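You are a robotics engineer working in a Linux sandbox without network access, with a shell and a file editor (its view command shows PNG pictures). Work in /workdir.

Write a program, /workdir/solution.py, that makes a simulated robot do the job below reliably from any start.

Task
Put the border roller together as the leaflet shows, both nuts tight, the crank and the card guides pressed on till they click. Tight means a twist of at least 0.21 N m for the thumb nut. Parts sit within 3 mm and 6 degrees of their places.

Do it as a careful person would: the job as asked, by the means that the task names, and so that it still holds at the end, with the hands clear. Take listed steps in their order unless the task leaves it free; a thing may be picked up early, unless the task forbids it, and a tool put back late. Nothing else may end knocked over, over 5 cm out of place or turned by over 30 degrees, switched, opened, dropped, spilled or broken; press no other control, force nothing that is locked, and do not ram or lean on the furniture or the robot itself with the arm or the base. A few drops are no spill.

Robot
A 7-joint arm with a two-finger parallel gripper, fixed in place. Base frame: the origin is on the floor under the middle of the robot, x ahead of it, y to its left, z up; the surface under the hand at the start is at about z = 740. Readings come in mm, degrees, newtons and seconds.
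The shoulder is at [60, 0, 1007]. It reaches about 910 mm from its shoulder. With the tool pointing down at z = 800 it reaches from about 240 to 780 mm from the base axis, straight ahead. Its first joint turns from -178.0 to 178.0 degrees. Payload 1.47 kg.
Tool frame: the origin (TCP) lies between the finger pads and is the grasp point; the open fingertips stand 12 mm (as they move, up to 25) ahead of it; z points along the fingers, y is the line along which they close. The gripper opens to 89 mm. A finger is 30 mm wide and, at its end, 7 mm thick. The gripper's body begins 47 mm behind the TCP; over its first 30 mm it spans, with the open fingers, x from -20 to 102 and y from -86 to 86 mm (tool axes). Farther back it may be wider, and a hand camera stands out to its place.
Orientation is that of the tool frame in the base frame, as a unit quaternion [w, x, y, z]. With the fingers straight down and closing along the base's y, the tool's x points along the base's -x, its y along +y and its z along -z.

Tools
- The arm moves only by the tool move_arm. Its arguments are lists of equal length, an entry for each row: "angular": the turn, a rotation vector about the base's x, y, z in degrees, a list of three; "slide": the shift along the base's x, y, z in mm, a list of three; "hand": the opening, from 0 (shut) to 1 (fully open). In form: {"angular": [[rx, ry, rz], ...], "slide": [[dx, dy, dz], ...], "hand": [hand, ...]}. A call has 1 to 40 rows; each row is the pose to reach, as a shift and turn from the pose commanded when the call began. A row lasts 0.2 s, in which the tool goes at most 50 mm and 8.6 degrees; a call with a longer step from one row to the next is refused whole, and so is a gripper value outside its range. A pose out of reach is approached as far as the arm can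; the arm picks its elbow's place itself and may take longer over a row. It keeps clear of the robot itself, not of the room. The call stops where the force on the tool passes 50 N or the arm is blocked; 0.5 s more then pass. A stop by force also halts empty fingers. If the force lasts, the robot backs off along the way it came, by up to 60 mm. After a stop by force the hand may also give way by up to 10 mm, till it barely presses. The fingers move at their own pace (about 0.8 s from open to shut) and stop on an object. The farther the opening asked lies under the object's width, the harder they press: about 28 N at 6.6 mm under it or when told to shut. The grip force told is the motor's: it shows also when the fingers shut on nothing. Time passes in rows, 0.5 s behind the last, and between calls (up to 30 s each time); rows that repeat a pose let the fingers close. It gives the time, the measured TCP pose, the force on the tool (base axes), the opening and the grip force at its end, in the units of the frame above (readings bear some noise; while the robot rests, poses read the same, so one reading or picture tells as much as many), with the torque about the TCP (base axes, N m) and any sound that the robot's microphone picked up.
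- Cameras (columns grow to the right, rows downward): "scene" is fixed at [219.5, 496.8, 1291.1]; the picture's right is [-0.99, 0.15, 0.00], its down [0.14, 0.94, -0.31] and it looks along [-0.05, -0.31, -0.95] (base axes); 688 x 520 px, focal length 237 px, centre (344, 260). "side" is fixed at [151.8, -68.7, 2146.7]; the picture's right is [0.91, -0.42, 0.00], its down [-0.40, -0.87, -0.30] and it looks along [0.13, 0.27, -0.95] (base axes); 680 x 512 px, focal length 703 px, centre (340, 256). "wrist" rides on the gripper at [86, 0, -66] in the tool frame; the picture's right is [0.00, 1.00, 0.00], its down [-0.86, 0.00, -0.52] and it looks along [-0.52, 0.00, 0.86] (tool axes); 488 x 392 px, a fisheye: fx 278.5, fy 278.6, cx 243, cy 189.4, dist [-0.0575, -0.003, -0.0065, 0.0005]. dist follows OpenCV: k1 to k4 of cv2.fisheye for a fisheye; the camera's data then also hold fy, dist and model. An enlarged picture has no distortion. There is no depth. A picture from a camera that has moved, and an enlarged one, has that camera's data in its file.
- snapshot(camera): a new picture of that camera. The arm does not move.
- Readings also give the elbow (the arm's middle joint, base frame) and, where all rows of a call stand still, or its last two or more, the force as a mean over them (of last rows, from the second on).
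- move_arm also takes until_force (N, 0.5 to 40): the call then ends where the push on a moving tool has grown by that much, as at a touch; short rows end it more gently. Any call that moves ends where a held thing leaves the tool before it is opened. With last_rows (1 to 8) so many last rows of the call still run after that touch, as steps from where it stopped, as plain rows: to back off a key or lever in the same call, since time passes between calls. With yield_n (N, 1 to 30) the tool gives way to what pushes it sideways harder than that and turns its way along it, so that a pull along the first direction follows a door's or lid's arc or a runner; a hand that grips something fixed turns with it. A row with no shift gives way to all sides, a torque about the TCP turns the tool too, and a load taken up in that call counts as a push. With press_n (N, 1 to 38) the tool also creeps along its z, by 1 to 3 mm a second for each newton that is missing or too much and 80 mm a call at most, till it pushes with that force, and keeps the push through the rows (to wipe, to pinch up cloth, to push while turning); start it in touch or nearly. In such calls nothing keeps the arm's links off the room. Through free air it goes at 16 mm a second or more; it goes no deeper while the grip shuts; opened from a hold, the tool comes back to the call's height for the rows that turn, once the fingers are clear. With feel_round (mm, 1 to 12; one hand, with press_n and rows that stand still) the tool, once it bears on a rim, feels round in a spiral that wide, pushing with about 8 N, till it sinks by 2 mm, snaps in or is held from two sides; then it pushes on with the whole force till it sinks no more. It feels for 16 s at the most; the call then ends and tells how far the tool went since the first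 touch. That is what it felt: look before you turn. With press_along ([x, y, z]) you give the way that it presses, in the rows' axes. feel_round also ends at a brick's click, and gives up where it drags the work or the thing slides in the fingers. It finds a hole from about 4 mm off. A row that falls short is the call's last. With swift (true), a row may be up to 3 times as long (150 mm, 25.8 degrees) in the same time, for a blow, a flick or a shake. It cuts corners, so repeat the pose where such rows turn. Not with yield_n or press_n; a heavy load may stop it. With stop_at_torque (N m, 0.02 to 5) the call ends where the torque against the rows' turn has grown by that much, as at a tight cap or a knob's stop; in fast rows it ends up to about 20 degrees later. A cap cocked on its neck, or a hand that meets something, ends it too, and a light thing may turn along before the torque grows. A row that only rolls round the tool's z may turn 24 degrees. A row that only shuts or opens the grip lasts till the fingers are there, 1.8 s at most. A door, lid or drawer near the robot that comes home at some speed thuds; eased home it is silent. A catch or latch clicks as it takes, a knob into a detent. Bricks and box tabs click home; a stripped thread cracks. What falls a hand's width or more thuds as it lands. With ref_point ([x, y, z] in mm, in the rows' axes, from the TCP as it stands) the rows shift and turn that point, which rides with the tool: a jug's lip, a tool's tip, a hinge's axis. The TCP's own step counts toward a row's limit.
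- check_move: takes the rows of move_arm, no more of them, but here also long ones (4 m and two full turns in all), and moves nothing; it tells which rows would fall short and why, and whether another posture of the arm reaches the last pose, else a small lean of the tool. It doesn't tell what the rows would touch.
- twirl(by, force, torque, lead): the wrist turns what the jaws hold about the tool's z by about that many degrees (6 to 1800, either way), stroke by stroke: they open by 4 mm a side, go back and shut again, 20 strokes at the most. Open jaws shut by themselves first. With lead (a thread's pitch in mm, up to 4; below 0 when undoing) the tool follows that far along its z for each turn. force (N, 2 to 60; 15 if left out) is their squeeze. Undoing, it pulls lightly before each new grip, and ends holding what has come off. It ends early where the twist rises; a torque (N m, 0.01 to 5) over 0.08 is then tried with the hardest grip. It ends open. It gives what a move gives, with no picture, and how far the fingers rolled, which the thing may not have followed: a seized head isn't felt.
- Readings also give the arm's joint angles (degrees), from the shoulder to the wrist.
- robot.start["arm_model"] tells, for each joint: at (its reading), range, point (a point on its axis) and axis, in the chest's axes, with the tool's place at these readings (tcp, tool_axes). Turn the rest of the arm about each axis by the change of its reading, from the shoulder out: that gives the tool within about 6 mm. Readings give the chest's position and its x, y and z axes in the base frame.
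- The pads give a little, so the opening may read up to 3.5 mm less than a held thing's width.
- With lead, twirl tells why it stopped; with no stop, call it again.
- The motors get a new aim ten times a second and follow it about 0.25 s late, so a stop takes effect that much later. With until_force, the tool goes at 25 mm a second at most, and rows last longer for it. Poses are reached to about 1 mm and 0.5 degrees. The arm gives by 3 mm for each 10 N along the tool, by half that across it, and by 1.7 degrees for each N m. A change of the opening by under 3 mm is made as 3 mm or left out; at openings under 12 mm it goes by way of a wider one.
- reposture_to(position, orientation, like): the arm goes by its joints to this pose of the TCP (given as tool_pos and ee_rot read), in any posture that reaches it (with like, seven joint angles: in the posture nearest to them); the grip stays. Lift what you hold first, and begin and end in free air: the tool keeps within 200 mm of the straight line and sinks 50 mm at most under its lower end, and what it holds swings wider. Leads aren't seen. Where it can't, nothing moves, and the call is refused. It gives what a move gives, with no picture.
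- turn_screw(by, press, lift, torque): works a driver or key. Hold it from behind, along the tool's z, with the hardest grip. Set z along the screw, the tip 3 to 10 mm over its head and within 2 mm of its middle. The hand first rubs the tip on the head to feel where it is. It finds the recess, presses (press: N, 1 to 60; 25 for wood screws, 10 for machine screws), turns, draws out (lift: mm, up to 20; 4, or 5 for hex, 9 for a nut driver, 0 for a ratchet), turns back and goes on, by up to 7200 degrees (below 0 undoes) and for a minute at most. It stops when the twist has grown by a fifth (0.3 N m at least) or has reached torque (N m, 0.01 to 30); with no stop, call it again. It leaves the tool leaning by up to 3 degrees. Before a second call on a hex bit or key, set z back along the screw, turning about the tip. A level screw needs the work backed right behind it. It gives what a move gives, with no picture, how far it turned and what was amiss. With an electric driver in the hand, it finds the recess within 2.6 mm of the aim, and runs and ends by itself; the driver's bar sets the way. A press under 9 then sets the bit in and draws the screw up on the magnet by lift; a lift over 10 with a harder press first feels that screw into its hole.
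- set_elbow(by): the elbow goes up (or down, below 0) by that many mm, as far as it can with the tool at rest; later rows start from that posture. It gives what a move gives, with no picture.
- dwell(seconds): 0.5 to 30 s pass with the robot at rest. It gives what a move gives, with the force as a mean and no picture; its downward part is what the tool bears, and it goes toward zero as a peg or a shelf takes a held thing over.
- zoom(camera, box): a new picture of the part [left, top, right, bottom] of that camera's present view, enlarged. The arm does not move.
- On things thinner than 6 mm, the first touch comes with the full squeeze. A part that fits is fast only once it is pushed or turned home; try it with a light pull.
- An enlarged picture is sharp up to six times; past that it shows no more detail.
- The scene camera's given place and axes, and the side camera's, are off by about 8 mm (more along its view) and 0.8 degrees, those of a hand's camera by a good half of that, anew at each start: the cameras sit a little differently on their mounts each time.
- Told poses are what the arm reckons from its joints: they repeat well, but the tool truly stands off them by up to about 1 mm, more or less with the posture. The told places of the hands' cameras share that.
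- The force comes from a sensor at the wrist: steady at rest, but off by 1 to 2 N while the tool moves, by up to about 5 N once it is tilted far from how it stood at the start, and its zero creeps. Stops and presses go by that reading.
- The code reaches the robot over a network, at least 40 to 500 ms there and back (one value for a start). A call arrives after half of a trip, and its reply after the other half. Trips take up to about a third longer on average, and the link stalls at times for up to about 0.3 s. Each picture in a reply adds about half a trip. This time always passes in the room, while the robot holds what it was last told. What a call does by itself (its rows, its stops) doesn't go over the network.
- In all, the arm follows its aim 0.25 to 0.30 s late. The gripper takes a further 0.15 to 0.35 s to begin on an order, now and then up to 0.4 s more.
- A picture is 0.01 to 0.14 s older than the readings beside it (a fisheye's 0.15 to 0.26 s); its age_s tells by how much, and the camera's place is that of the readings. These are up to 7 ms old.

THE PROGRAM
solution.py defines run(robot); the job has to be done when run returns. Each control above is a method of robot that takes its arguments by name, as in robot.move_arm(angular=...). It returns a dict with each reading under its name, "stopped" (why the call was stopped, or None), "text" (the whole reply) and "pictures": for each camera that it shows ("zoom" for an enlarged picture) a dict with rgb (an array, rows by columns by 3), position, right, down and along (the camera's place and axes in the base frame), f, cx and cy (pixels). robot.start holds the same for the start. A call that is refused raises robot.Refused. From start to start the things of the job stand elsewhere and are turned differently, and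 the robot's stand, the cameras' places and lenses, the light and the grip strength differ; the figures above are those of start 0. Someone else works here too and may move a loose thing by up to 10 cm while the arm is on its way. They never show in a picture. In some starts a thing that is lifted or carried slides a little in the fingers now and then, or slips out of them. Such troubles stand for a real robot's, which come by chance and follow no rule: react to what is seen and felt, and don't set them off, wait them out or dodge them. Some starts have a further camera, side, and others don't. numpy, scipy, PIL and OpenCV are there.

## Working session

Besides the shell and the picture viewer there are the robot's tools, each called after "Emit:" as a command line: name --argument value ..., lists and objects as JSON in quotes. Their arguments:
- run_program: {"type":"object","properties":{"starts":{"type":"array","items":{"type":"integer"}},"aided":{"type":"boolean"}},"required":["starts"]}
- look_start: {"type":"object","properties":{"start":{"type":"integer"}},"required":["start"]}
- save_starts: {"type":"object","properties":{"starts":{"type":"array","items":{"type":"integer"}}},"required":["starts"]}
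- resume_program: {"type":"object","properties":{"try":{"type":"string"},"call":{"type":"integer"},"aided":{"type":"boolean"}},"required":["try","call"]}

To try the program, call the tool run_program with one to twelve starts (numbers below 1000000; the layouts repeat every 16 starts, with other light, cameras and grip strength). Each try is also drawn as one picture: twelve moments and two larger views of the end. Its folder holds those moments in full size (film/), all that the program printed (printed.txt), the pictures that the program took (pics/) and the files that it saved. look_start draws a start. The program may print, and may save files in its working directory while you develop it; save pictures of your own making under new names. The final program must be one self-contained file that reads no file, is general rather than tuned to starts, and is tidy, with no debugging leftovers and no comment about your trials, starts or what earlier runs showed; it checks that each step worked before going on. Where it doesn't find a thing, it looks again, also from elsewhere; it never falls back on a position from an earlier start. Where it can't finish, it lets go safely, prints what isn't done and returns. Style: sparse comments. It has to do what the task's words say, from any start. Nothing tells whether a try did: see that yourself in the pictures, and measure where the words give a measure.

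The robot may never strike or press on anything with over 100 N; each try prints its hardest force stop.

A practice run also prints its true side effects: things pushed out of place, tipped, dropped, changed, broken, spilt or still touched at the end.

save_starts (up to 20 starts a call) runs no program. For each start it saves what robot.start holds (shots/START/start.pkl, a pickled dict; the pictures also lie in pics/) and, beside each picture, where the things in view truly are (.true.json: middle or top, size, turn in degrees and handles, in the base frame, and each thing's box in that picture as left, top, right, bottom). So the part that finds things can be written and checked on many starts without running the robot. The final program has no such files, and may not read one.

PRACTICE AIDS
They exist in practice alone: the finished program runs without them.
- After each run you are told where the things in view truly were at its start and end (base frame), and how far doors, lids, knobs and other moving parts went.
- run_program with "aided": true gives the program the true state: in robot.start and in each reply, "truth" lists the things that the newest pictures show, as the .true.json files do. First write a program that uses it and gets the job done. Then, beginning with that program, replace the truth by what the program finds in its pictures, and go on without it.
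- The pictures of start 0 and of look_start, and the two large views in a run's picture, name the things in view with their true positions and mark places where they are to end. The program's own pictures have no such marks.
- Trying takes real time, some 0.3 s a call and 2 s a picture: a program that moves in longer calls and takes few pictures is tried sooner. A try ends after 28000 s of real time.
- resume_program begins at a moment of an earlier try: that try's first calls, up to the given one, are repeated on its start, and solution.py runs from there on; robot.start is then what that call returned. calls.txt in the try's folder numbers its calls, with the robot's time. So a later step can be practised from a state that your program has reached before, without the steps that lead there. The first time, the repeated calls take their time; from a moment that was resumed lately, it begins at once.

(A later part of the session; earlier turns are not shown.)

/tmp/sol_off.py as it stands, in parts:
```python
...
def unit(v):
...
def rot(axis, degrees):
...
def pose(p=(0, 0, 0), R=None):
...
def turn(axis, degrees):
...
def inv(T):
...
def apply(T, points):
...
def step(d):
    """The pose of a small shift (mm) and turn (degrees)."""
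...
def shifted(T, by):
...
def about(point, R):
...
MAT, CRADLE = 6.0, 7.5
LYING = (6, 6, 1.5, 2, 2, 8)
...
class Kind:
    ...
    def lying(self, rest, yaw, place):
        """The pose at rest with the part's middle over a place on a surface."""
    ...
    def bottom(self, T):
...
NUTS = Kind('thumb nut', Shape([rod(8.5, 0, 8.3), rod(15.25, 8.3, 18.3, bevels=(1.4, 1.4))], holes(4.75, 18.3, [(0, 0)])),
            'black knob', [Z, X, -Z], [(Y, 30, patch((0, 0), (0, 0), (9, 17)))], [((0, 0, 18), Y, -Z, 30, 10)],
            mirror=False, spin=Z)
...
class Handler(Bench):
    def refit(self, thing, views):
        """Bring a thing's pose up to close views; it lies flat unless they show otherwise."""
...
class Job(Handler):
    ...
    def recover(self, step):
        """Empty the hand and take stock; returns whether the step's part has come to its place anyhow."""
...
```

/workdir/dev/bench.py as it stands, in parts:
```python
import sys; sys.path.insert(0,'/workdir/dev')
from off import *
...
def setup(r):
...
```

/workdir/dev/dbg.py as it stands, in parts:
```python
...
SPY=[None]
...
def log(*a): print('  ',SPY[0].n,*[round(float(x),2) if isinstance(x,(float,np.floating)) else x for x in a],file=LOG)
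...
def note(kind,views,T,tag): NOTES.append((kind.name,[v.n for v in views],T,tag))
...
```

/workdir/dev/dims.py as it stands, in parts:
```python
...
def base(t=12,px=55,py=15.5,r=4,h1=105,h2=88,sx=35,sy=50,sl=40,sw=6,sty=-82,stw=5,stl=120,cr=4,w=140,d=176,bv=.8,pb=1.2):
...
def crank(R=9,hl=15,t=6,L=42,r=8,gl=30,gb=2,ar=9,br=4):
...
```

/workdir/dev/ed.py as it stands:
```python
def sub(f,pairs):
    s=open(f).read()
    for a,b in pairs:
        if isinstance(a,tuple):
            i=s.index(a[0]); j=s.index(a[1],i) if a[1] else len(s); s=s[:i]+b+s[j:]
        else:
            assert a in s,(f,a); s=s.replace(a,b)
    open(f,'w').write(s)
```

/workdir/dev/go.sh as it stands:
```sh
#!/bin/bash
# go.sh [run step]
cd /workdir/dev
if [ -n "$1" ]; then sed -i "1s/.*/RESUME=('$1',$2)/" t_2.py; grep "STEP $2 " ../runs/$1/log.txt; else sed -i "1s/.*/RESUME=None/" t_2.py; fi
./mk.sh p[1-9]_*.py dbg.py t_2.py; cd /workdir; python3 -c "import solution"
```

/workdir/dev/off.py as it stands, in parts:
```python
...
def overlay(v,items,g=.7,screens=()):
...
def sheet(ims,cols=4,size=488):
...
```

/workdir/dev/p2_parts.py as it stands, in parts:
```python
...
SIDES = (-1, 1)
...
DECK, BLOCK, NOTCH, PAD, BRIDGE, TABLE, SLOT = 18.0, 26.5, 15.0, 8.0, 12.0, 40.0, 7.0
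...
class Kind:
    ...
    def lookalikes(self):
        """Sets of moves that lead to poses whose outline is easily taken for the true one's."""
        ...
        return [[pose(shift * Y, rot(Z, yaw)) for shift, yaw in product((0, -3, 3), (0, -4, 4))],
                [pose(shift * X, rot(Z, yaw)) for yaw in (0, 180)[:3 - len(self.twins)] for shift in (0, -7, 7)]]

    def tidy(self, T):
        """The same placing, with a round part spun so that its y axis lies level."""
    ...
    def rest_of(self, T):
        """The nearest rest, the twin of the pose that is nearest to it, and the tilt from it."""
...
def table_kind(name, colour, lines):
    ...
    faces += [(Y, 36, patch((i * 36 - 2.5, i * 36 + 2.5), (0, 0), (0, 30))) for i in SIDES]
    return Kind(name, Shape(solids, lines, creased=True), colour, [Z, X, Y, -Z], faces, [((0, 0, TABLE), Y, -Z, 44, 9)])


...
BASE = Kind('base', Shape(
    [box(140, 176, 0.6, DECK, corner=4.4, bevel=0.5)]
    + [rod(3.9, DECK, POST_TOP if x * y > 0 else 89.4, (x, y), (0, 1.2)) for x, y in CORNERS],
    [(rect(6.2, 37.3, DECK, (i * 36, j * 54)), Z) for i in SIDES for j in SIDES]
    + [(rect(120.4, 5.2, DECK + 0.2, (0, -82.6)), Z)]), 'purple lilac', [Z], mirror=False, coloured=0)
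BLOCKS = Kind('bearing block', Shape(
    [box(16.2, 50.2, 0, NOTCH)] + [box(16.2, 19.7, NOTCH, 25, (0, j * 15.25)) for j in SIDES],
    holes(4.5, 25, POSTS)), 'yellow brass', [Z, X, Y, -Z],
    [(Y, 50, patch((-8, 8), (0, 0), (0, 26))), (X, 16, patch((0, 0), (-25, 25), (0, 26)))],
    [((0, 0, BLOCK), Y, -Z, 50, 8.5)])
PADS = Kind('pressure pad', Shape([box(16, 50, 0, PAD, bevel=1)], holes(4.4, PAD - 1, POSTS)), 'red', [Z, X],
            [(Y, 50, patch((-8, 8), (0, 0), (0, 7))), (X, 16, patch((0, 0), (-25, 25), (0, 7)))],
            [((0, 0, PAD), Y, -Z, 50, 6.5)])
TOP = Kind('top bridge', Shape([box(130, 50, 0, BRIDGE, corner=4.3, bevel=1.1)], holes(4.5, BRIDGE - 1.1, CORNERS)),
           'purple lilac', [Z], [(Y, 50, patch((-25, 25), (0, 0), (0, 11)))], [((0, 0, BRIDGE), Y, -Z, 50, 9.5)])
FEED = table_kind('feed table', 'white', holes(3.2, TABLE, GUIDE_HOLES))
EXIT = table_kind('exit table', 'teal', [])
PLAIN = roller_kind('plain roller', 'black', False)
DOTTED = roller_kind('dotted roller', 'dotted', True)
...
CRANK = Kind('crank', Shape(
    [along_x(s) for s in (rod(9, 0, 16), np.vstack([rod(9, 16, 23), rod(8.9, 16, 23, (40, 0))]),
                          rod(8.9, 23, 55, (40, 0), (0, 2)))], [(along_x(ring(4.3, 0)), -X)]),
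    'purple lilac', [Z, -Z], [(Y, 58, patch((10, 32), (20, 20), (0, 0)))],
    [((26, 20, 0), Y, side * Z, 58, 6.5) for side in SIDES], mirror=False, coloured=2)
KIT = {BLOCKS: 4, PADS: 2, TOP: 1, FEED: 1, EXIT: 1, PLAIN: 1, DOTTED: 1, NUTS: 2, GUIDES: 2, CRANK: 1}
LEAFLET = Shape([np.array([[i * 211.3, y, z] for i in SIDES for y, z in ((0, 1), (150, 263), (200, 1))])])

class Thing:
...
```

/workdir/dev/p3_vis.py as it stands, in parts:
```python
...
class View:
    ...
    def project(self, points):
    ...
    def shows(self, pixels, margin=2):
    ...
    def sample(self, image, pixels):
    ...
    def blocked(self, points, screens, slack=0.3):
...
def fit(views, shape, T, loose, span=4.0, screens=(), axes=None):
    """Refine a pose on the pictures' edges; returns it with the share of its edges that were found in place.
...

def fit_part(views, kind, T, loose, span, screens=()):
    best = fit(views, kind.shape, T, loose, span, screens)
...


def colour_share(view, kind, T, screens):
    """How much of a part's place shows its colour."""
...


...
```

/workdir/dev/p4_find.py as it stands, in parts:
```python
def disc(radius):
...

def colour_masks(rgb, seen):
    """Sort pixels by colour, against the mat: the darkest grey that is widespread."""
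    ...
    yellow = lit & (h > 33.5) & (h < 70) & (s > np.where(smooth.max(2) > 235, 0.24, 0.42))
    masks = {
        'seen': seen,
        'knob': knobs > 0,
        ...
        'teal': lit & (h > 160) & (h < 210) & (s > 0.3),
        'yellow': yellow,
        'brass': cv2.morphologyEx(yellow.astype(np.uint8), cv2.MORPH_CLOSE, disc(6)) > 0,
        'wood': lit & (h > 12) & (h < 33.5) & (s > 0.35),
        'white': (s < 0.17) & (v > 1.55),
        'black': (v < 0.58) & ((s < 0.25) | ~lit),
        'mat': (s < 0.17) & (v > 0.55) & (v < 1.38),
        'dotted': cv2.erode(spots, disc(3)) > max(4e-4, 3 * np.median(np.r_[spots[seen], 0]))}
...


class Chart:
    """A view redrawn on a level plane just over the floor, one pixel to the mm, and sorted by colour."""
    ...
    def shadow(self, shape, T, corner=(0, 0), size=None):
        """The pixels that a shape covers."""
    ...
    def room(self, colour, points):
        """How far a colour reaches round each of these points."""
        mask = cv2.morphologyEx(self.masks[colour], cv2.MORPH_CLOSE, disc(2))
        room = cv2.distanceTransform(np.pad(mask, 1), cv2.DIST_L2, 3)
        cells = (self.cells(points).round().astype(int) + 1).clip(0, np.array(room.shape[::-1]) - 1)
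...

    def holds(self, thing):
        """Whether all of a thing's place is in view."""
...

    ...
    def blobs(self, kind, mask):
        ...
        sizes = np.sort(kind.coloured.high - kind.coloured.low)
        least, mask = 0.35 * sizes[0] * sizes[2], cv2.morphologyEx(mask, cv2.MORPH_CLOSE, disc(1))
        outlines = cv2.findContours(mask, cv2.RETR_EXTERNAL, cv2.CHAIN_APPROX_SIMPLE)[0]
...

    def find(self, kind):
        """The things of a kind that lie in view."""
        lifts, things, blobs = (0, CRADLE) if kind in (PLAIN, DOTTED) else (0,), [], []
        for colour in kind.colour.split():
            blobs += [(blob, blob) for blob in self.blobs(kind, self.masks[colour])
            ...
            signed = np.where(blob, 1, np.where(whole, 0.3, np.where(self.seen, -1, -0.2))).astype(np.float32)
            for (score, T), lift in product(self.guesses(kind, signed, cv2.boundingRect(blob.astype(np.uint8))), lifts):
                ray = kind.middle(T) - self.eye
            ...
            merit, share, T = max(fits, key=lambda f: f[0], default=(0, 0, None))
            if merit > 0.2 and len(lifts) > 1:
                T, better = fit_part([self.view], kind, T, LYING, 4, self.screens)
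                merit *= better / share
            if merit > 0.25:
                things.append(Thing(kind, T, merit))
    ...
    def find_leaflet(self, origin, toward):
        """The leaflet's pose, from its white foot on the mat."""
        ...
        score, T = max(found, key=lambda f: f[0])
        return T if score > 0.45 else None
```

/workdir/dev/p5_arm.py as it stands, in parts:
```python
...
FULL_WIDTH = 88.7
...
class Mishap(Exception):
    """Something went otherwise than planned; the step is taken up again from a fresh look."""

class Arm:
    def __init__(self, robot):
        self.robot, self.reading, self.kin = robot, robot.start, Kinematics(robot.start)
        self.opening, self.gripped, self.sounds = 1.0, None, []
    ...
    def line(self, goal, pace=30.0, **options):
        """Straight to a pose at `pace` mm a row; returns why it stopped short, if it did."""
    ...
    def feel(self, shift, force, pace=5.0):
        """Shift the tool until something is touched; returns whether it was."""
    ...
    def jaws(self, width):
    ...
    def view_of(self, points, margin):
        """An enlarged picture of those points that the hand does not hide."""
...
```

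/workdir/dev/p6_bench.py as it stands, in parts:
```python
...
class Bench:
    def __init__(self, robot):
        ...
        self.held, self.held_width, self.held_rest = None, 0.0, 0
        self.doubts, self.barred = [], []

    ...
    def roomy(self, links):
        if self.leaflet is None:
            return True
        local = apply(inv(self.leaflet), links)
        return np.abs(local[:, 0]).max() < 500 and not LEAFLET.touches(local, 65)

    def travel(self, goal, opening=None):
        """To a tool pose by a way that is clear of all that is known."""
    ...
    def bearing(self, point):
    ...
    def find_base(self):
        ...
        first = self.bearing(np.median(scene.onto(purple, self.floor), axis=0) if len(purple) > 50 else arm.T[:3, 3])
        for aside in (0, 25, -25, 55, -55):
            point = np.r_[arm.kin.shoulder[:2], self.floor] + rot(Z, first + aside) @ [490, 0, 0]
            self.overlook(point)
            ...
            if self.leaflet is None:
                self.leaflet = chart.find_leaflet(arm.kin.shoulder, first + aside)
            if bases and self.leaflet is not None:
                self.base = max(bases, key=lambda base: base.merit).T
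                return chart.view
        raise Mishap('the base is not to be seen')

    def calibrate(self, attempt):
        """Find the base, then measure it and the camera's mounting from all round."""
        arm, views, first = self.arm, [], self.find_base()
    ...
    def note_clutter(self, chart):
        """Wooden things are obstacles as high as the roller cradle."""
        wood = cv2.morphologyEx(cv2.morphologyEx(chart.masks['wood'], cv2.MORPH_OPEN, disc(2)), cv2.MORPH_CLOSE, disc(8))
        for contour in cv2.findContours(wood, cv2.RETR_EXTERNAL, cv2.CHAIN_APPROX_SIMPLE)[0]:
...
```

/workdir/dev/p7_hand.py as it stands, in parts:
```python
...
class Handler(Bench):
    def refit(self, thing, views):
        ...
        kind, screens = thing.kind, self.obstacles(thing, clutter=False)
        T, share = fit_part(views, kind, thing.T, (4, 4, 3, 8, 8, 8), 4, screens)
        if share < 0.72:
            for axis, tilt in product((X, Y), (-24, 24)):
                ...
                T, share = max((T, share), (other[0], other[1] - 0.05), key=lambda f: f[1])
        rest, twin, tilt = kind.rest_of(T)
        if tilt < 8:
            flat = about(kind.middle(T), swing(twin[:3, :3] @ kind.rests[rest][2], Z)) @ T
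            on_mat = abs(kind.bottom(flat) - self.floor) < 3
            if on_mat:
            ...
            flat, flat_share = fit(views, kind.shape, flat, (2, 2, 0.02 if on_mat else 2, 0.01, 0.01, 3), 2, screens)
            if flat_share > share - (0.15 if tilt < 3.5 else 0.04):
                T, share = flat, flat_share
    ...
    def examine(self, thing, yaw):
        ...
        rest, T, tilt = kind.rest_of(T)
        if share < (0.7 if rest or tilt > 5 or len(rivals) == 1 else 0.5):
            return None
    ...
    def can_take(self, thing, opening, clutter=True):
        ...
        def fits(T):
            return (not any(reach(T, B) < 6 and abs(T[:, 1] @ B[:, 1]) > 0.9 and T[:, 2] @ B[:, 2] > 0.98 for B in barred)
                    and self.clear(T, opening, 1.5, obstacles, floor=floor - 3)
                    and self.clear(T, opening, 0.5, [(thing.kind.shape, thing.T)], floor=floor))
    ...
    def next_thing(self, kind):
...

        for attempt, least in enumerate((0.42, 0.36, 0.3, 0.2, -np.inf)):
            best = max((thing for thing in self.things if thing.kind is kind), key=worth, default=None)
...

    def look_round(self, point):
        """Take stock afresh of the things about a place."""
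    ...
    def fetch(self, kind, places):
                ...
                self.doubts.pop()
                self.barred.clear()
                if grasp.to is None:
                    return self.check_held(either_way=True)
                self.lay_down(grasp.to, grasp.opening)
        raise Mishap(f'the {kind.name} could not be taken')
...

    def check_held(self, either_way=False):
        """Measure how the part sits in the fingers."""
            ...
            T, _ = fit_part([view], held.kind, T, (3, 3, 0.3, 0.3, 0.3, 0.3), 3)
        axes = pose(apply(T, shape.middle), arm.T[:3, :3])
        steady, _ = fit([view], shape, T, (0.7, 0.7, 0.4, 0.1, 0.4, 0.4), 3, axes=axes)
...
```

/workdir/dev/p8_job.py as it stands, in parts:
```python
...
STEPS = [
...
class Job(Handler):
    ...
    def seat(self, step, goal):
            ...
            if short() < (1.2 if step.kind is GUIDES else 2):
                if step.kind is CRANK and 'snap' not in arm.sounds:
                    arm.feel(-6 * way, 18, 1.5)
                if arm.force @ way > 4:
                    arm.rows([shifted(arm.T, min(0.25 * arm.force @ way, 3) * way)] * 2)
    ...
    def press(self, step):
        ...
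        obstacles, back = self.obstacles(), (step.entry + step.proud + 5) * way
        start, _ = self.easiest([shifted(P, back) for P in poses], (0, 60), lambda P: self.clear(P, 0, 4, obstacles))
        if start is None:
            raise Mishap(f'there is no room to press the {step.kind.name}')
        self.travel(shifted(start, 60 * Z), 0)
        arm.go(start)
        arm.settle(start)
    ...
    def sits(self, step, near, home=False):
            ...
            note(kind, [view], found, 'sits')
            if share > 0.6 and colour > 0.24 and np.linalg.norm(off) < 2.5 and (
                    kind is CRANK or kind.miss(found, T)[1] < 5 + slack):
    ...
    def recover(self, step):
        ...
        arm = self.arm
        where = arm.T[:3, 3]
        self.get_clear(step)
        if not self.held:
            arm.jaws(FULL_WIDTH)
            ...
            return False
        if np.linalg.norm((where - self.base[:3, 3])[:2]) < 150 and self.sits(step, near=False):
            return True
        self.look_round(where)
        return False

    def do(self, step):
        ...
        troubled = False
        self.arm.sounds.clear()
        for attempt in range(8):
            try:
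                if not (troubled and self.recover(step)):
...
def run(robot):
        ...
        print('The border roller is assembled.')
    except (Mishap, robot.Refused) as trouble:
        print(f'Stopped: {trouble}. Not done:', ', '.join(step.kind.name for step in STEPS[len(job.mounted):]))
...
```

View /tmp/m.png

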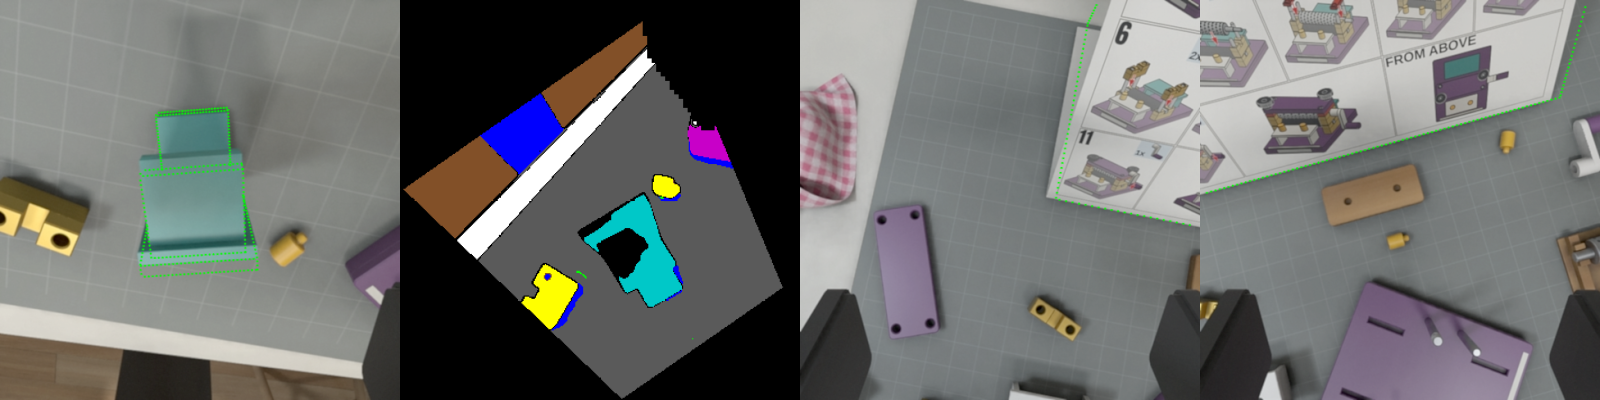

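```bash
cd /workdir/dev; cat > /tmp/x.py <<'E'
import sys; sys.path.insert(0,'/workdir/dev')
from ed import sub
sub('p2_parts.py',[
("colour, [Z, X, Y, -Z], faces, [((0, 0, TABLE), Y, -Z, 44, 9)])","colour, [Z, X + 0.13 * Z, Y + 0.11 * Z, -Z], faces,\n                [((0, 0, TABLE), Y, -Z, 44, 9)])"),
("'exit table', 'teal'","'exit table', 'teal aqua'"),
("[pose(shift * X, rot(Z, yaw)) for yaw in (0, 180)[:3 - len(self.twins)] for shift in (0, -7, 7)]]","[pose(shift * X) for shift in (0, -7, 7)]]"),
("[[i * 211.3, y, z] for i in SIDES for y, z in ((0, 1), (150, 263), (200, 1))]","[[i * 222, y, z] for i in SIDES for y, z in ((-6, 0), (146, 265), (200, 0))]"),
])
sub('p3_vis.py',[
(("def fit_part(","def colour_share"),'''def stub_contrast(views, T):
    """How clearly a rod shows beyond a roller's journal at +x; 1 is the dividing line."""
    seen = []
    for view in views:
        across = unit(np.cross(T[:3, 0], T[:3, 3] - view.frame[:3, 3]))
        grid = apply(T, np.outer(np.linspace(68, 79, 12), X))[:, None] + np.outer(np.linspace(-5.5, 5.5, 23), across)
        pixels = view.project(grid)
        if view.shows(pixels).all() and view.blocked(grid.reshape(-1, 3), [(PLAIN.shape, T)]).mean() < 0.1:
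            seen.append(np.abs(np.diff(np.median(view.sample(view.tones, pixels), axis=0), axis=0)).sum())
    return min(seen, default=1.0)


def stub_first(views, T):
    """The dotted roller's pose, turned so that its +x end is the one with the stub for the crank."""
    return max((T, T @ turn(Z, 180)), key=lambda T: stub_contrast(views, T))


def fit_part(views, kind, T, loose, span, screens=()):
    shape = PLAIN.shape if kind is DOTTED else kind.shape
    T, share = fit(views, shape, T, loose, span, screens)
    for moves in kind.lookalikes():
        others = [fit(views, shape, kind.tidy(T) @ move, loose, span, screens) for move in moves[1:]]
        T, share = max([(T, share)] + others, key=lambda f: f[1])
    return stub_first(views, T) if kind is DOTTED else T, share


''')])
sub('p4_find.py',[
("""        'yellow': yellow,""","""        'aqua': lit & (h > 150) & (h < 215) & (s > np.where(v > 1.2, 0.12, 0.22)),
        'yellow': yellow,"""),
("return T if score > 0.45 else None","return T if score > 0.5 else None"),
("    def holds(self, thing):",'''    def erase(self, colours, shape, T):
        for colour in colours:
            self.masks[colour] &= 1 - cv2.dilate(self.shadow(shape, T), disc(1))

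    def holds(self, thing):'''),
])
sub('p5_arm.py',[
("\n\nclass Arm:",'''

class Stuck(Exception):
    """The job cannot go on."""


class Arm:''')])
sub('p6_bench.py',[
("self.doubts, self.barred = [], []","self.doubts, self.barred, self.searches = [], [], 0"),
("""            if self.leaflet is None:
                self.leaflet = chart.find_leaflet(arm.kin.shoulder, first + aside)
            if bases and self.leaflet is not None:
                self.base = max(bases, key=lambda base: base.merit).T
                return chart.view
""","""            self.leaflet = chart.find_leaflet(arm.kin.shoulder, first + aside)
            if bases and self.leaflet is not None:
                T = max(bases, key=lambda base: base.merit).T
                x, y, _ = apply(inv(self.leaflet), T[:3, 3])
                if abs(x) < 350 and -420 < y < -50:
                    self.base = T
                    return chart.view
"""),
("        for aside in (0, 25, -25, 55, -55):\n            point = np.r_[arm.kin.shoulder[:2], self.floor] + rot(Z, first + aside) @ [490, 0, 0]",
 "        for aside, out in ((0, 490), (0, 580), (25, 530), (-25, 530), (55, 490), (-55, 490)):\n            point = np.r_[arm.kin.shoulder[:2], self.floor] + rot(Z, first + aside) @ [out, 0, 0]"),
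])
sub('p7_hand.py',[
("        T, share = fit_part(views, kind, thing.T, (4, 4, 3, 8, 8, 8), 4, screens)\n        if share < 0.72:","        T, share = fit_part(views, kind, thing.T, (4, 4, 3, 8, 8, 8), 4, screens)\n        if share < 0.72 and not kind.lookalikes():"),
("and self.clear(T, opening, 1.5, obstacles, floor=floor - 3)","and self.clear(T, opening, 1, obstacles, floor=floor - 3)"),
(("        for attempt, least in enumerate((0.42","    def look_round"),'''        for least in (0.4, 0.34, 0.34, 0.28, 0.28, 0.0)[self.searches:]:
            best = max((thing for thing in self.things if thing.kind is kind), key=worth, default=None)
            if best and worth(best) > least:
                return best
            self.searches += 1
            if self.searches in (2, 5):
                self.search_base(kind)
            elif self.searches < 5:
                self.survey(self.searches)
        raise Stuck(f'no {kind.name} is to be had')

    def search_base(self, kind):
        """Look for a part that has fallen onto the base or onto what stands on it."""
        arm, middle, fixed, views, guesses = self.arm, apply(self.base, 45 * Z), self.fixed(), [], []
        colours, mounted = kind.colour.split(), [(BASE, np.eye(4))] + self.mounted
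        levels = {DECK} | {int(apply(T, other.shape.vertices)[:, 2].max()) for other, T in self.mounted
                           if other in (BLOCKS, FEED, PADS, TOP)}
        arm.jaws(FULL_WIDTH)
        for yaw, elevation in ((180, 90), (100, 60), (260, 60)):
            self.travel(self.vantage(middle, 290, self.bearing(middle) + yaw, elevation))
            views.append(arm.view_of(apply(self.base, BASE.shape.vertices), 20))
            for level in levels:
                chart = Chart(views[-1], self.floor + level)
                for other, T in mounted:
                    if other.colour.split()[0] == colours[0]:
                        chart.erase(colours, other.shape, self.base @ T)
                guesses += [thing for thing in chart.find(kind, 0.1) if np.linalg.norm(thing.middle - middle) < 130]
        starts = [about(thing.middle, rot(thing.T[:3, :3] @ axis, tilt)) @ thing.T
                  for thing in sorted(guesses, key=lambda thing: -thing.merit)[:10]
                  for axis, tilt in ((X, 0), (X, -30), (X, 30), (Y, -30), (Y, 30))]
        starts += [shifted(self.base @ place, lift * Z) for place in kind.places for lift in (0, 10, 20, 30)]
        fits = [fit(views, kind.shape, T, (6, 6, 6, 15, 15, 10), 6, fixed) for T in starts]
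        for T, share in sorted(fits, key=lambda f: -f[1]):
            core = (kind.middle(T) + 2 * apply(T, kind.shape.skin)) / 3
            if share > 0.5 and not touching(core, [(other.shape, self.base @ P) for other, P in self.mounted], -2) and (
                    max(colour_share(view, kind, T, fixed) for view in views) > 0.4):
                log('on base', share, kind.middle(T), kind.rest_of(T)[::2])
                note(kind, views, T, 'onbase')
                self.things.append(Thing(kind, stub_first(views, T) if kind is DOTTED else T, 1.0))
                return

'''),
("""                self.barred.clear()
                if grasp.to is None:
                    return self.check_held(either_way=True)
""","""                self.barred, self.searches = [], 0
                if grasp.to is None:
                    return
"""),
(("    def check_held(self, either_way=False):","        axes = pose(apply(T, shape.middle), arm.T"),'''    def check_held(self):
        """Measure how the part sits in the fingers."""
        held, arm = self.held, self.arm
        shape, T = held.kind.shape, arm.T @ held.T
        view = arm.view_of(apply(T, shape.vertices), 10)
'''),
("        starts += [shifted(self.base @ place, lift * Z) for place in kind.places for lift in (0, 10, 20, 30)]\n",
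 "        starts += [shifted(self.base @ STEPS[len(self.mounted)].place, lift * Z) for lift in (0, 10, 20, 30)]\n"),
])
sub('p4_find.py',[("    def find(self, kind):","    def find(self, kind, least=0.25):"),("            if merit > 0.25:","            if merit > least:")])
sub('p8_job.py',[
("""                if step.kind is CRANK and 'snap' not in arm.sounds:
                    arm.feel(-6 * way, 18, 1.5)
""","""                if step.kind is CRANK and 'snap' not in arm.sounds and not arm.feel(-6 * way, 18, 1.5):
                    if 'snap' not in arm.sounds:
                        raise Mishap('the crank met no shaft')
"""),
("""        self.travel(shifted(start, 60 * Z), 0)
""","""        self.travel(shifted(start, 80 * Z))
        arm.jaws(0)
"""),
("(0, 60), lambda P: self.clear(P, 0, 4, obstacles))","(0, 40, 80), lambda P: self.clear(P, 0, 4, obstacles))"),
("""            if share > 0.6 and colour > 0.24 and""","""            if kind is DOTTED and stub_contrast([view], found) <= max(1, stub_contrast([view], found @ turn(Z, 180))):
                log('stub', stub_contrast([view], found), stub_contrast([view], found @ turn(Z, 180)))
                continue
            if share > 0.55 and colour > 0.24 and"""),
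("""        if np.linalg.norm((where - self.base[:3, 3])[:2]) < 150 and self.sits(step, near=False):
            return True
        self.look_round(where)
""","""        if dropped and np.linalg.norm((where - self.base[:3, 3])[:2]) < 170:
            if self.sits(step, near=False):
                return True
            self.search_base(step.kind)
        self.look_round(where)
"""),
("        where = arm.T[:3, 3]\n        self.get_clear(step)\n","        where, dropped = arm.T[:3, 3], self.taken\n        self.get_clear(step)\n"),
("except (Mishap, robot.Refused) as trouble","except (Mishap, Stuck, robot.Refused) as trouble"),
("        self.arm.sounds.clear()\n        for attempt in range(8):","        self.arm.sounds.clear()\n        self.searches = 0\n        for attempt in range(8):"),
])
sub('p8_job.py',[("        where, dropped = arm.T[:3, 3], self.taken\n","        where = arm.T[:3, 3]\n"),("        if dropped and np.linalg","        if np.linalg")])
sub('dbg.py',[("            s.n+=1\n","            s.n+=1\n            if s.n==1400: raise RuntimeError('too long')\n")])
E
python3 /tmp/x.py; OMP_NUM_THREADS=1 python3 bench.py 018_start{1..5} 019_start{6,7,8,10,11,13,15}; ./go.sh 019_start13 10
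```

```text
start1 16s |bea 65 45 57 61|pre 50 61|top 83|fee 44|exi 57|pla 51|dot 50|thu 39 50|car 74 73|cra F77
start2 14s |bea 63 46 80r3 55|pre 71 60|top 89|fee 57|exi 98|pla 57|dot 55|thu 76 60|car 76 79|cra F81
start3 18s |bea 59 77 51 78|pre 76 73|top 96|fee 84|exi 46|pla 57|dot 54|thu 87 76|car 79 75|cra F81
start4 14s |bea 74 70 56 81|pre 79 66|top 96|fee 66|exi 97|pla 77|dot 59|thu 95 74|car 81 83|cra F71
start5 15s |bea 74 44 53 68|pre 80 70|top 71|fee 61|exi 33|pla 65|dot -- F53|thu 36 75|car 85 89|cra F80
start6 18s |bea 87 80 87 78|pre 82 72|top 98|fee 60|exi 79|pla 75|dot 52|thu 93 88|car 88 82|cra F76
start7 15s |bea 67 83 85 69|pre 76 71|top 68|fee 58|exi 43|pla 72|dot 55|thu 69 75|car 80 86|cra F71
start8 14s |bea 62 36 81 76|pre 73 69|top 97|fee 72|exi 85|pla 77|dot 55|thu 79 96|car 78 86|cra F75
start10 13s |bea 49 77 56 27r3|pre 80 44r1|top 91|fee 62|exi 96|pla 78|dot 53|thu 75 97|car 82 84|cra F82
start11 14s |bea 80 66 75 80|pre 75 77|top 92|fee 70|exi 98|pla 75|dot 55|thu 72 67|car 85 79|cra F82
start13 15s |bea 70 84 32r1 72|pre 69 61|top 90|fee 48|exi 70 F53|pla --|dot 42|thu 50 96|car 82 90 F47|cra F64
start15 15s |bea 75r3 78r3 48 70|pre 62 51|top 91|fee 63|exi 35r3|pla 70|dot 60|thu 80 72|car 75 73|cra F90
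STEP 10 pressure pad 525 119
```

```bash
cd /workdir/dev; cat > patch.py <<'E'
j.things=[t for t in j.things if np.linalg.norm(t.middle-[398,-487,750])>15]; j.arm.opening=0; SPY[0].n=543
j.recover(STEPS[10])
E
echo
```

```text
(no output)
```

Emit:
resume_program --try "019_start13" --call 543

```text
start 13: the program ran to its end; ended at 1852 s after 232 calls; force stops 0; side effects: none; picture: runs/020_start13/film.png
truly, at the start (base frame, mm): roller base middle [457.0, -111.0, 798.0], turned -90.0 degrees; bearing block middle [328.0, -219.0, 759.0], turned 123.0 degrees; bearing block middle [372.0, 62.0, 759.0], turned 42.0 degrees; bearing block middle [335.0, 274.0, 758.0], turned -47.0 degrees; bearing block middle [270.0, 165.0, 759.0], turned 14.0 degrees; pressure pad middle [583.0, -237.0, 750.0], turned 149.0 degrees; pressure pad middle [398.0, -488.0, 750.0], turned 160.0 degrees; plain roller middle [411.0, -361.0, 766.0], turned 0.0 degrees; dotted roller middle [471.0, -370.0, 766.0], turned 0.0 degrees; feed table middle [282.0, -32.0, 766.0], turned 98.0 degrees; exit table middle [447.0, 172.0, 766.0], turned 100.0 degrees; top bridge middle [629.0, 130.0, 752.0], turned 3.0 degrees; card guide middle [516.0, -292.0, 753.0], turned 135.0 degrees; card guide middle [524.0, 18.0, 753.0], turned -34.0 degrees; thumb nut middle [298.0, -444.0, 755.0], turned -137.0 degrees; thumb nut middle [503.0, -483.0, 755.0], turned -119.0 degrees
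truly, at the end (base frame, mm): roller base middle [457.0, -111.0, 798.0], turned -90.0 degrees; bearing block middle [458.0, -56.0, 804.0], turned 90.0 degrees; bearing block middle [458.0, -56.0, 777.0], turned -90.0 degrees; bearing block middle [457.0, -166.0, 804.0], turned 90.0 degrees; bearing block middle [458.0, -166.0, 777.0], turned 90.0 degrees; pressure pad middle [457.0, -166.0, 821.0], turned -90.0 degrees; pressure pad middle [458.0, -56.0, 821.0], turned -90.0 degrees; plain roller middle [458.0, -111.0, 785.0], turned 0.0 degrees; dotted roller middle [458.0, -119.0, 811.0], turned -1.0 degrees; feed table middle [404.0, -111.0, 777.0], turned 90.0 degrees; exit table middle [511.0, -112.0, 777.0], turned -90.0 degrees; top bridge middle [457.0, -112.0, 831.0], turned 90.0 degrees; card guide middle [404.0, -135.0, 803.0], turned -157.0 degrees; card guide middle [404.0, -87.0, 803.0], turned -17.0 degrees; thumb nut middle [440.0, -56.0, 846.0], turned -17.0 degrees; thumb nut middle [474.0, -166.0, 846.0], turned 61.0 degrees
DONE
```

View /tmp/m.png

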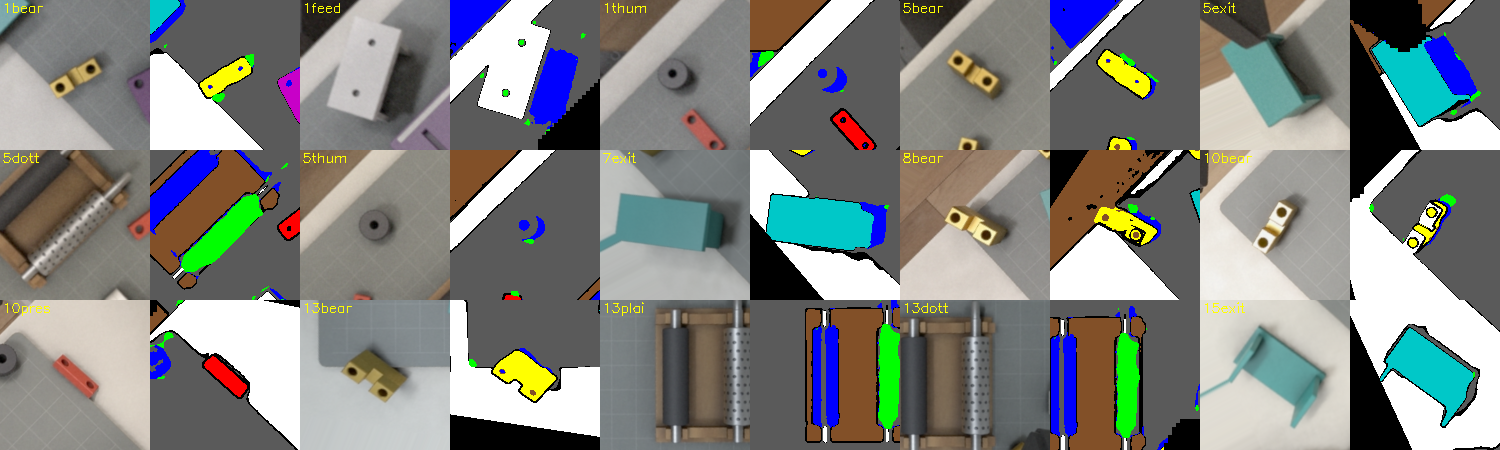

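```bash
cd /workdir/dev; rm patch.py; grep -E "on base|sits" ../runs/020_start13/log.txt | head -5 | cut -c1-120; grep -B2 -A3 "no grasp" ../runs/019_start1/log.txt | cut -c1-140; python3 - <<'E'
from ed import sub
sub('p4_find.py',[
("        'brass': cv2.morphologyEx(yellow.astype(np.uint8), cv2.MORPH_CLOSE, disc(6)) > 0,\n","        'brass': closed(yellow, 6),\n"),
("        'white': (s < 0.17) & (v > 1.55),\n        'black': (v < 0.58) & ((s < 0.25) | ~lit),\n","        'white': white,\n        'chalk': white & (np.hypot(dx, dy) < 0.008),\n        'black': black,\n        'soot': closed(black, 4),\n"),
("    masks = {\n","    white, black = (s < 0.17) & (v > 1.55), (v < 0.58) & ((s < 0.25) | ~lit)\n    masks = {\n"),
("def colour_masks(","def closed(mask, radius):\n    return cv2.morphologyEx(mask.astype(np.uint8), cv2.MORPH_CLOSE, disc(radius))\n\n\ndef colour_masks("),
("mask = cv2.morphologyEx(self.masks[colour], cv2.MORPH_CLOSE, disc(2))\n        room = cv2.distanceTransform(np.pad(mask, 1)","room = cv2.distanceTransform(np.pad(closed(self.masks[colour], 2), 1)"),
("cv2.morphologyEx(mask, cv2.MORPH_CLOSE, disc(1))","closed(mask, 1)"),
])
sub('p6_bench.py',[("cv2.morphologyEx(cv2.morphologyEx(chart.masks['wood'], cv2.MORPH_OPEN, disc(2)), cv2.MORPH_CLOSE, disc(8))","closed(cv2.morphologyEx(chart.masks['wood'], cv2.MORPH_OPEN, disc(2)), 8)")])
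sub('p2_parts.py',[("'feed table', 'white'","'feed table', 'white chalk'"),("'plain roller', 'black'","'plain roller', 'black soot'")])
E
OMP_NUM_THREADS=1 python3 bench.py 018_start{1,2} 019_start{13,6}
```

```text
   551 sits 140 0.44 0.0 [-0.06  0.17 -0.51] 0.47
   554 sits 230 0.54 0.0 [0.43 0.55 0.48] 0.59
   558 sits 40 0.51 0.0 [0.07 0.44 0.6 ] 0.69
   569 on base 0.8 [ 518.2  -122.13  802.64] (0, 3.5320082831323187)
   592 sits None 0.94 0.89 [-1.23  0.66  2.38] 2.17
STEP 14 thumb nut 599 80
   603 examine thumb nut [0.61, 0.74] (2, 1.63567262425947) [588.08 -19.53 757.76]
   603 no grasp
   647 examine thumb nut [0.68] (1, 19.5455752750381) [427.67 438.26 761.39]
   706 examine thumb nut [0.72] (1, 25.4896982771666) [451.96 398.21 762.7 ]
   706 no grasp
   788 examine thumb nut [0.65] (1, 19.06721690068257) [432.2  433.25 762.15]
   874 examine thumb nut [0.65] (1, 18.947516427946034) [431.54 433.99 762.77]
   922 examine thumb nut [0.53] (1, 5.399738656763834e-06) [430.78 281.61 761.37]
start1 15s |bea 65 45 57 61|pre 50 61|top 83|fee 44|exi 57|pla 51|dot 50|thu 39 50|car 74 73|cra F77
start2 15s |bea 63 46 80r3 55|pre 71 60|top 89|fee 57|exi 98|pla 57|dot 55|thu 76 60|car 76 79|cra F81
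start13 16s |bea 70 84 32r1 72|pre 69 61|top 90|fee 59|exi 70 F53|pla 75|dot 42|thu 50 96|car 82 90 F47|cra F64
start6 18s |bea 87 80 87 78|pre 82 72|top 98|fee 60|exi 79|pla 75|dot 52|thu 93 88|car 88 82|cra F76
```

```bash
cd /workdir/dev; rm -f /tmp/m.png; grep -A8 "^   922 " ../runs/019_start1/log.txt | cut -c1-140; cat > /tmp/d.py <<'E'
import sys; sys.path.insert(0,'/workdir/dev')
from bench import *
b,st=setup('019_start1'); V,ex=views('019_start1'); ims=[]
for n in (603,647,706):
    v=V[n]; c=Chart(v,b.floor,b.fixed()); ths=c.find(NUTS); b.things=[]
    fits=[b.refit(t,[v]) for t in ths]
    print(n,[(round(t.merit,2),t.middle,NUTS.rest_of(t.T)[0],round(f[1],2),NUTS.middle(f[0])) for t,f in zip(ths,fits)])
    ims.append(overlay(v,[(NUTS.shape,f[0]) for f in fits]))
v=V[603]
for rest in (0,2):
  for z in (740,746): f=fit([v],NUTS.shape,NUTS.lying(rest,0,[588,-19,z]),LYING,5); print(rest,z,f[1],NUTS.middle(f[0]))
sheet(ims,3,360)
E
python3 /tmp/d.py
```

```text
   922 examine thumb nut [0.53] (1, 5.399738656763834e-06) [430.78 281.61 761.37]
   1008 examine thumb nut [0.98, 0.75, 0.76] (0, 2.5081190280489664e-05) [588.62 -20.07 749.29]
   1012 take True lean 0 0.8 [-0.05  1.25  1.12 -0.   -0.   -2.15] [588.53 -18.82 750.41]
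   1015 gripped 30.0 [-0.19 -0.94  0.39 -0.3   0.13  0.07]
   1020 held [-0.06 -0.07  0.05  0.   -0.06  0.01] 0.93 [-0.65 -0.09  0.54  0.04 -0.6   0.01]
   1021 base 0.83 [-0.37  0.1   0.02  0.   -0.    0.24]
   1024 hover 0 [ 0.83  0.52 -0.    0.12  0.08  0.  ]
   1025 seat 0.18 [ 1.2 -0.6  1.1] []
   1026 twirl 5.41 fingers rolled: 1130.0 | strokes: 7 {'fingers rolled': 1130.0, 'strokes': 7}
603 [(0.33, array([587.35, -19.52, 756.8 ]), 2, 0.6, array([588.13, -19.51, 757.64]))]
647 []
706 []
0 740 0.8888888888888888 [587.95 -19.5  749.57]
0 746 0.5923076923076923 [590.46 -19.25 753.84]
2 740 0.16233766233766234 [589.83 -18.11 749.2 ]
2 746 0.5 [587.11 -19.5  756.5 ]
```

View /tmp/m.png

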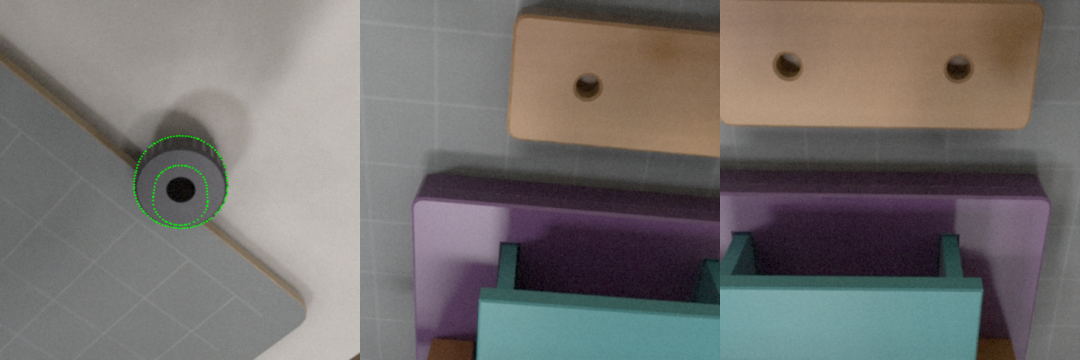

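```bash
cd /workdir/dev; python3 - <<'E'
from ed import sub
sub('p4_find.py',[
("        lifts, things, blobs = (0, CRADLE) if kind in (PLAIN, DOTTED) else (0,), [], []\n","        things, blobs = [], []\n"),
("            for (score, T), lift in product(","""            around = (cv2.dilate(whole.astype(np.uint8), disc(14)) > 0) & ~whole
            lifts = [0] + [CRADLE] * (kind in (PLAIN, DOTTED)) + [-MAT] * int(self.masks['mat'][around].mean() < 0.5)
            for (score, T), lift in product("""),
("if merit > 0.2 and len(lifts) > 1:","if merit > 0.15 and kind.lookalikes():"),
])
sub('p7_hand.py',[
(("        if share < 0.72 and not kind.lookalikes():","        rest, twin, tilt"),'''        if share < 0.8 and not kind.lookalikes():
            ray = thing.middle - views[-1].frame[:3, 3]
            starts = [about(thing.middle, rot(thing.T[:3, :3] @ axis, tilt)) @ thing.T for axis in (X, Y) for tilt in (-24, 24)]
            for start in starts + [shifted(thing.T, side * MAT * ray / ray[2]) for side in SIDES]:
                other = fit(views, kind.shape, start, (4, 4, 3, 12, 12, 8), 4, screens)
                T, share = max((T, share), (other[0], other[1] - 0.04), key=lambda f: f[1])
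'''),
(("            on_mat = abs(","            if flat_share >"),'''            drop = min((level - kind.bottom(flat) for level in (self.floor, self.floor - MAT)), key=abs)
            if abs(drop) < 3:
                ray = kind.middle(flat) - views[-1].frame[:3, 3]
                flat = shifted(flat, ray * drop / ray[2])
            loose = (2, 2, 0.02 if abs(drop) < 3 else 2, 0.01, 0.01, 3)
            flat, flat_share = fit(views, kind.shape, flat, loose, 2, screens)
'''),
("if share < (0.7 if rest or tilt > 5 or len(rivals) == 1 else 0.5):","if share < (0.6 if rest or tilt > 5 or len(rivals) == 1 else 0.48):"),
])
E
OMP_NUM_THREADS=1 python3 bench.py 018_start{1,5} 019_start{13,15}; ./go.sh
```

```text
start1 17s |bea 65 45 66 61|pre 50 61|top 83|fee 44|exi 57|pla 51|dot 50|thu 39 62|car 74 73|cra F77
start5 17s |bea 74 44 53 68|pre 80 70|top 71|fee 61|exi 35|pla -- F66|dot -- F53|thu 36 75|car 85 89|cra F80
start13 18s |bea 70 84 -- -- F80,41|pre 69 61|top 90|fee 59|exi 70 F53|pla 75|dot 42|thu 50 96|car 82 90|cra F64
start15 17s |bea 75r3 78r3 48 70|pre 62 51|top 91|fee 63|exi 55r3|pla 70|dot 60|thu 80 72|car 75 73|cra F90
```

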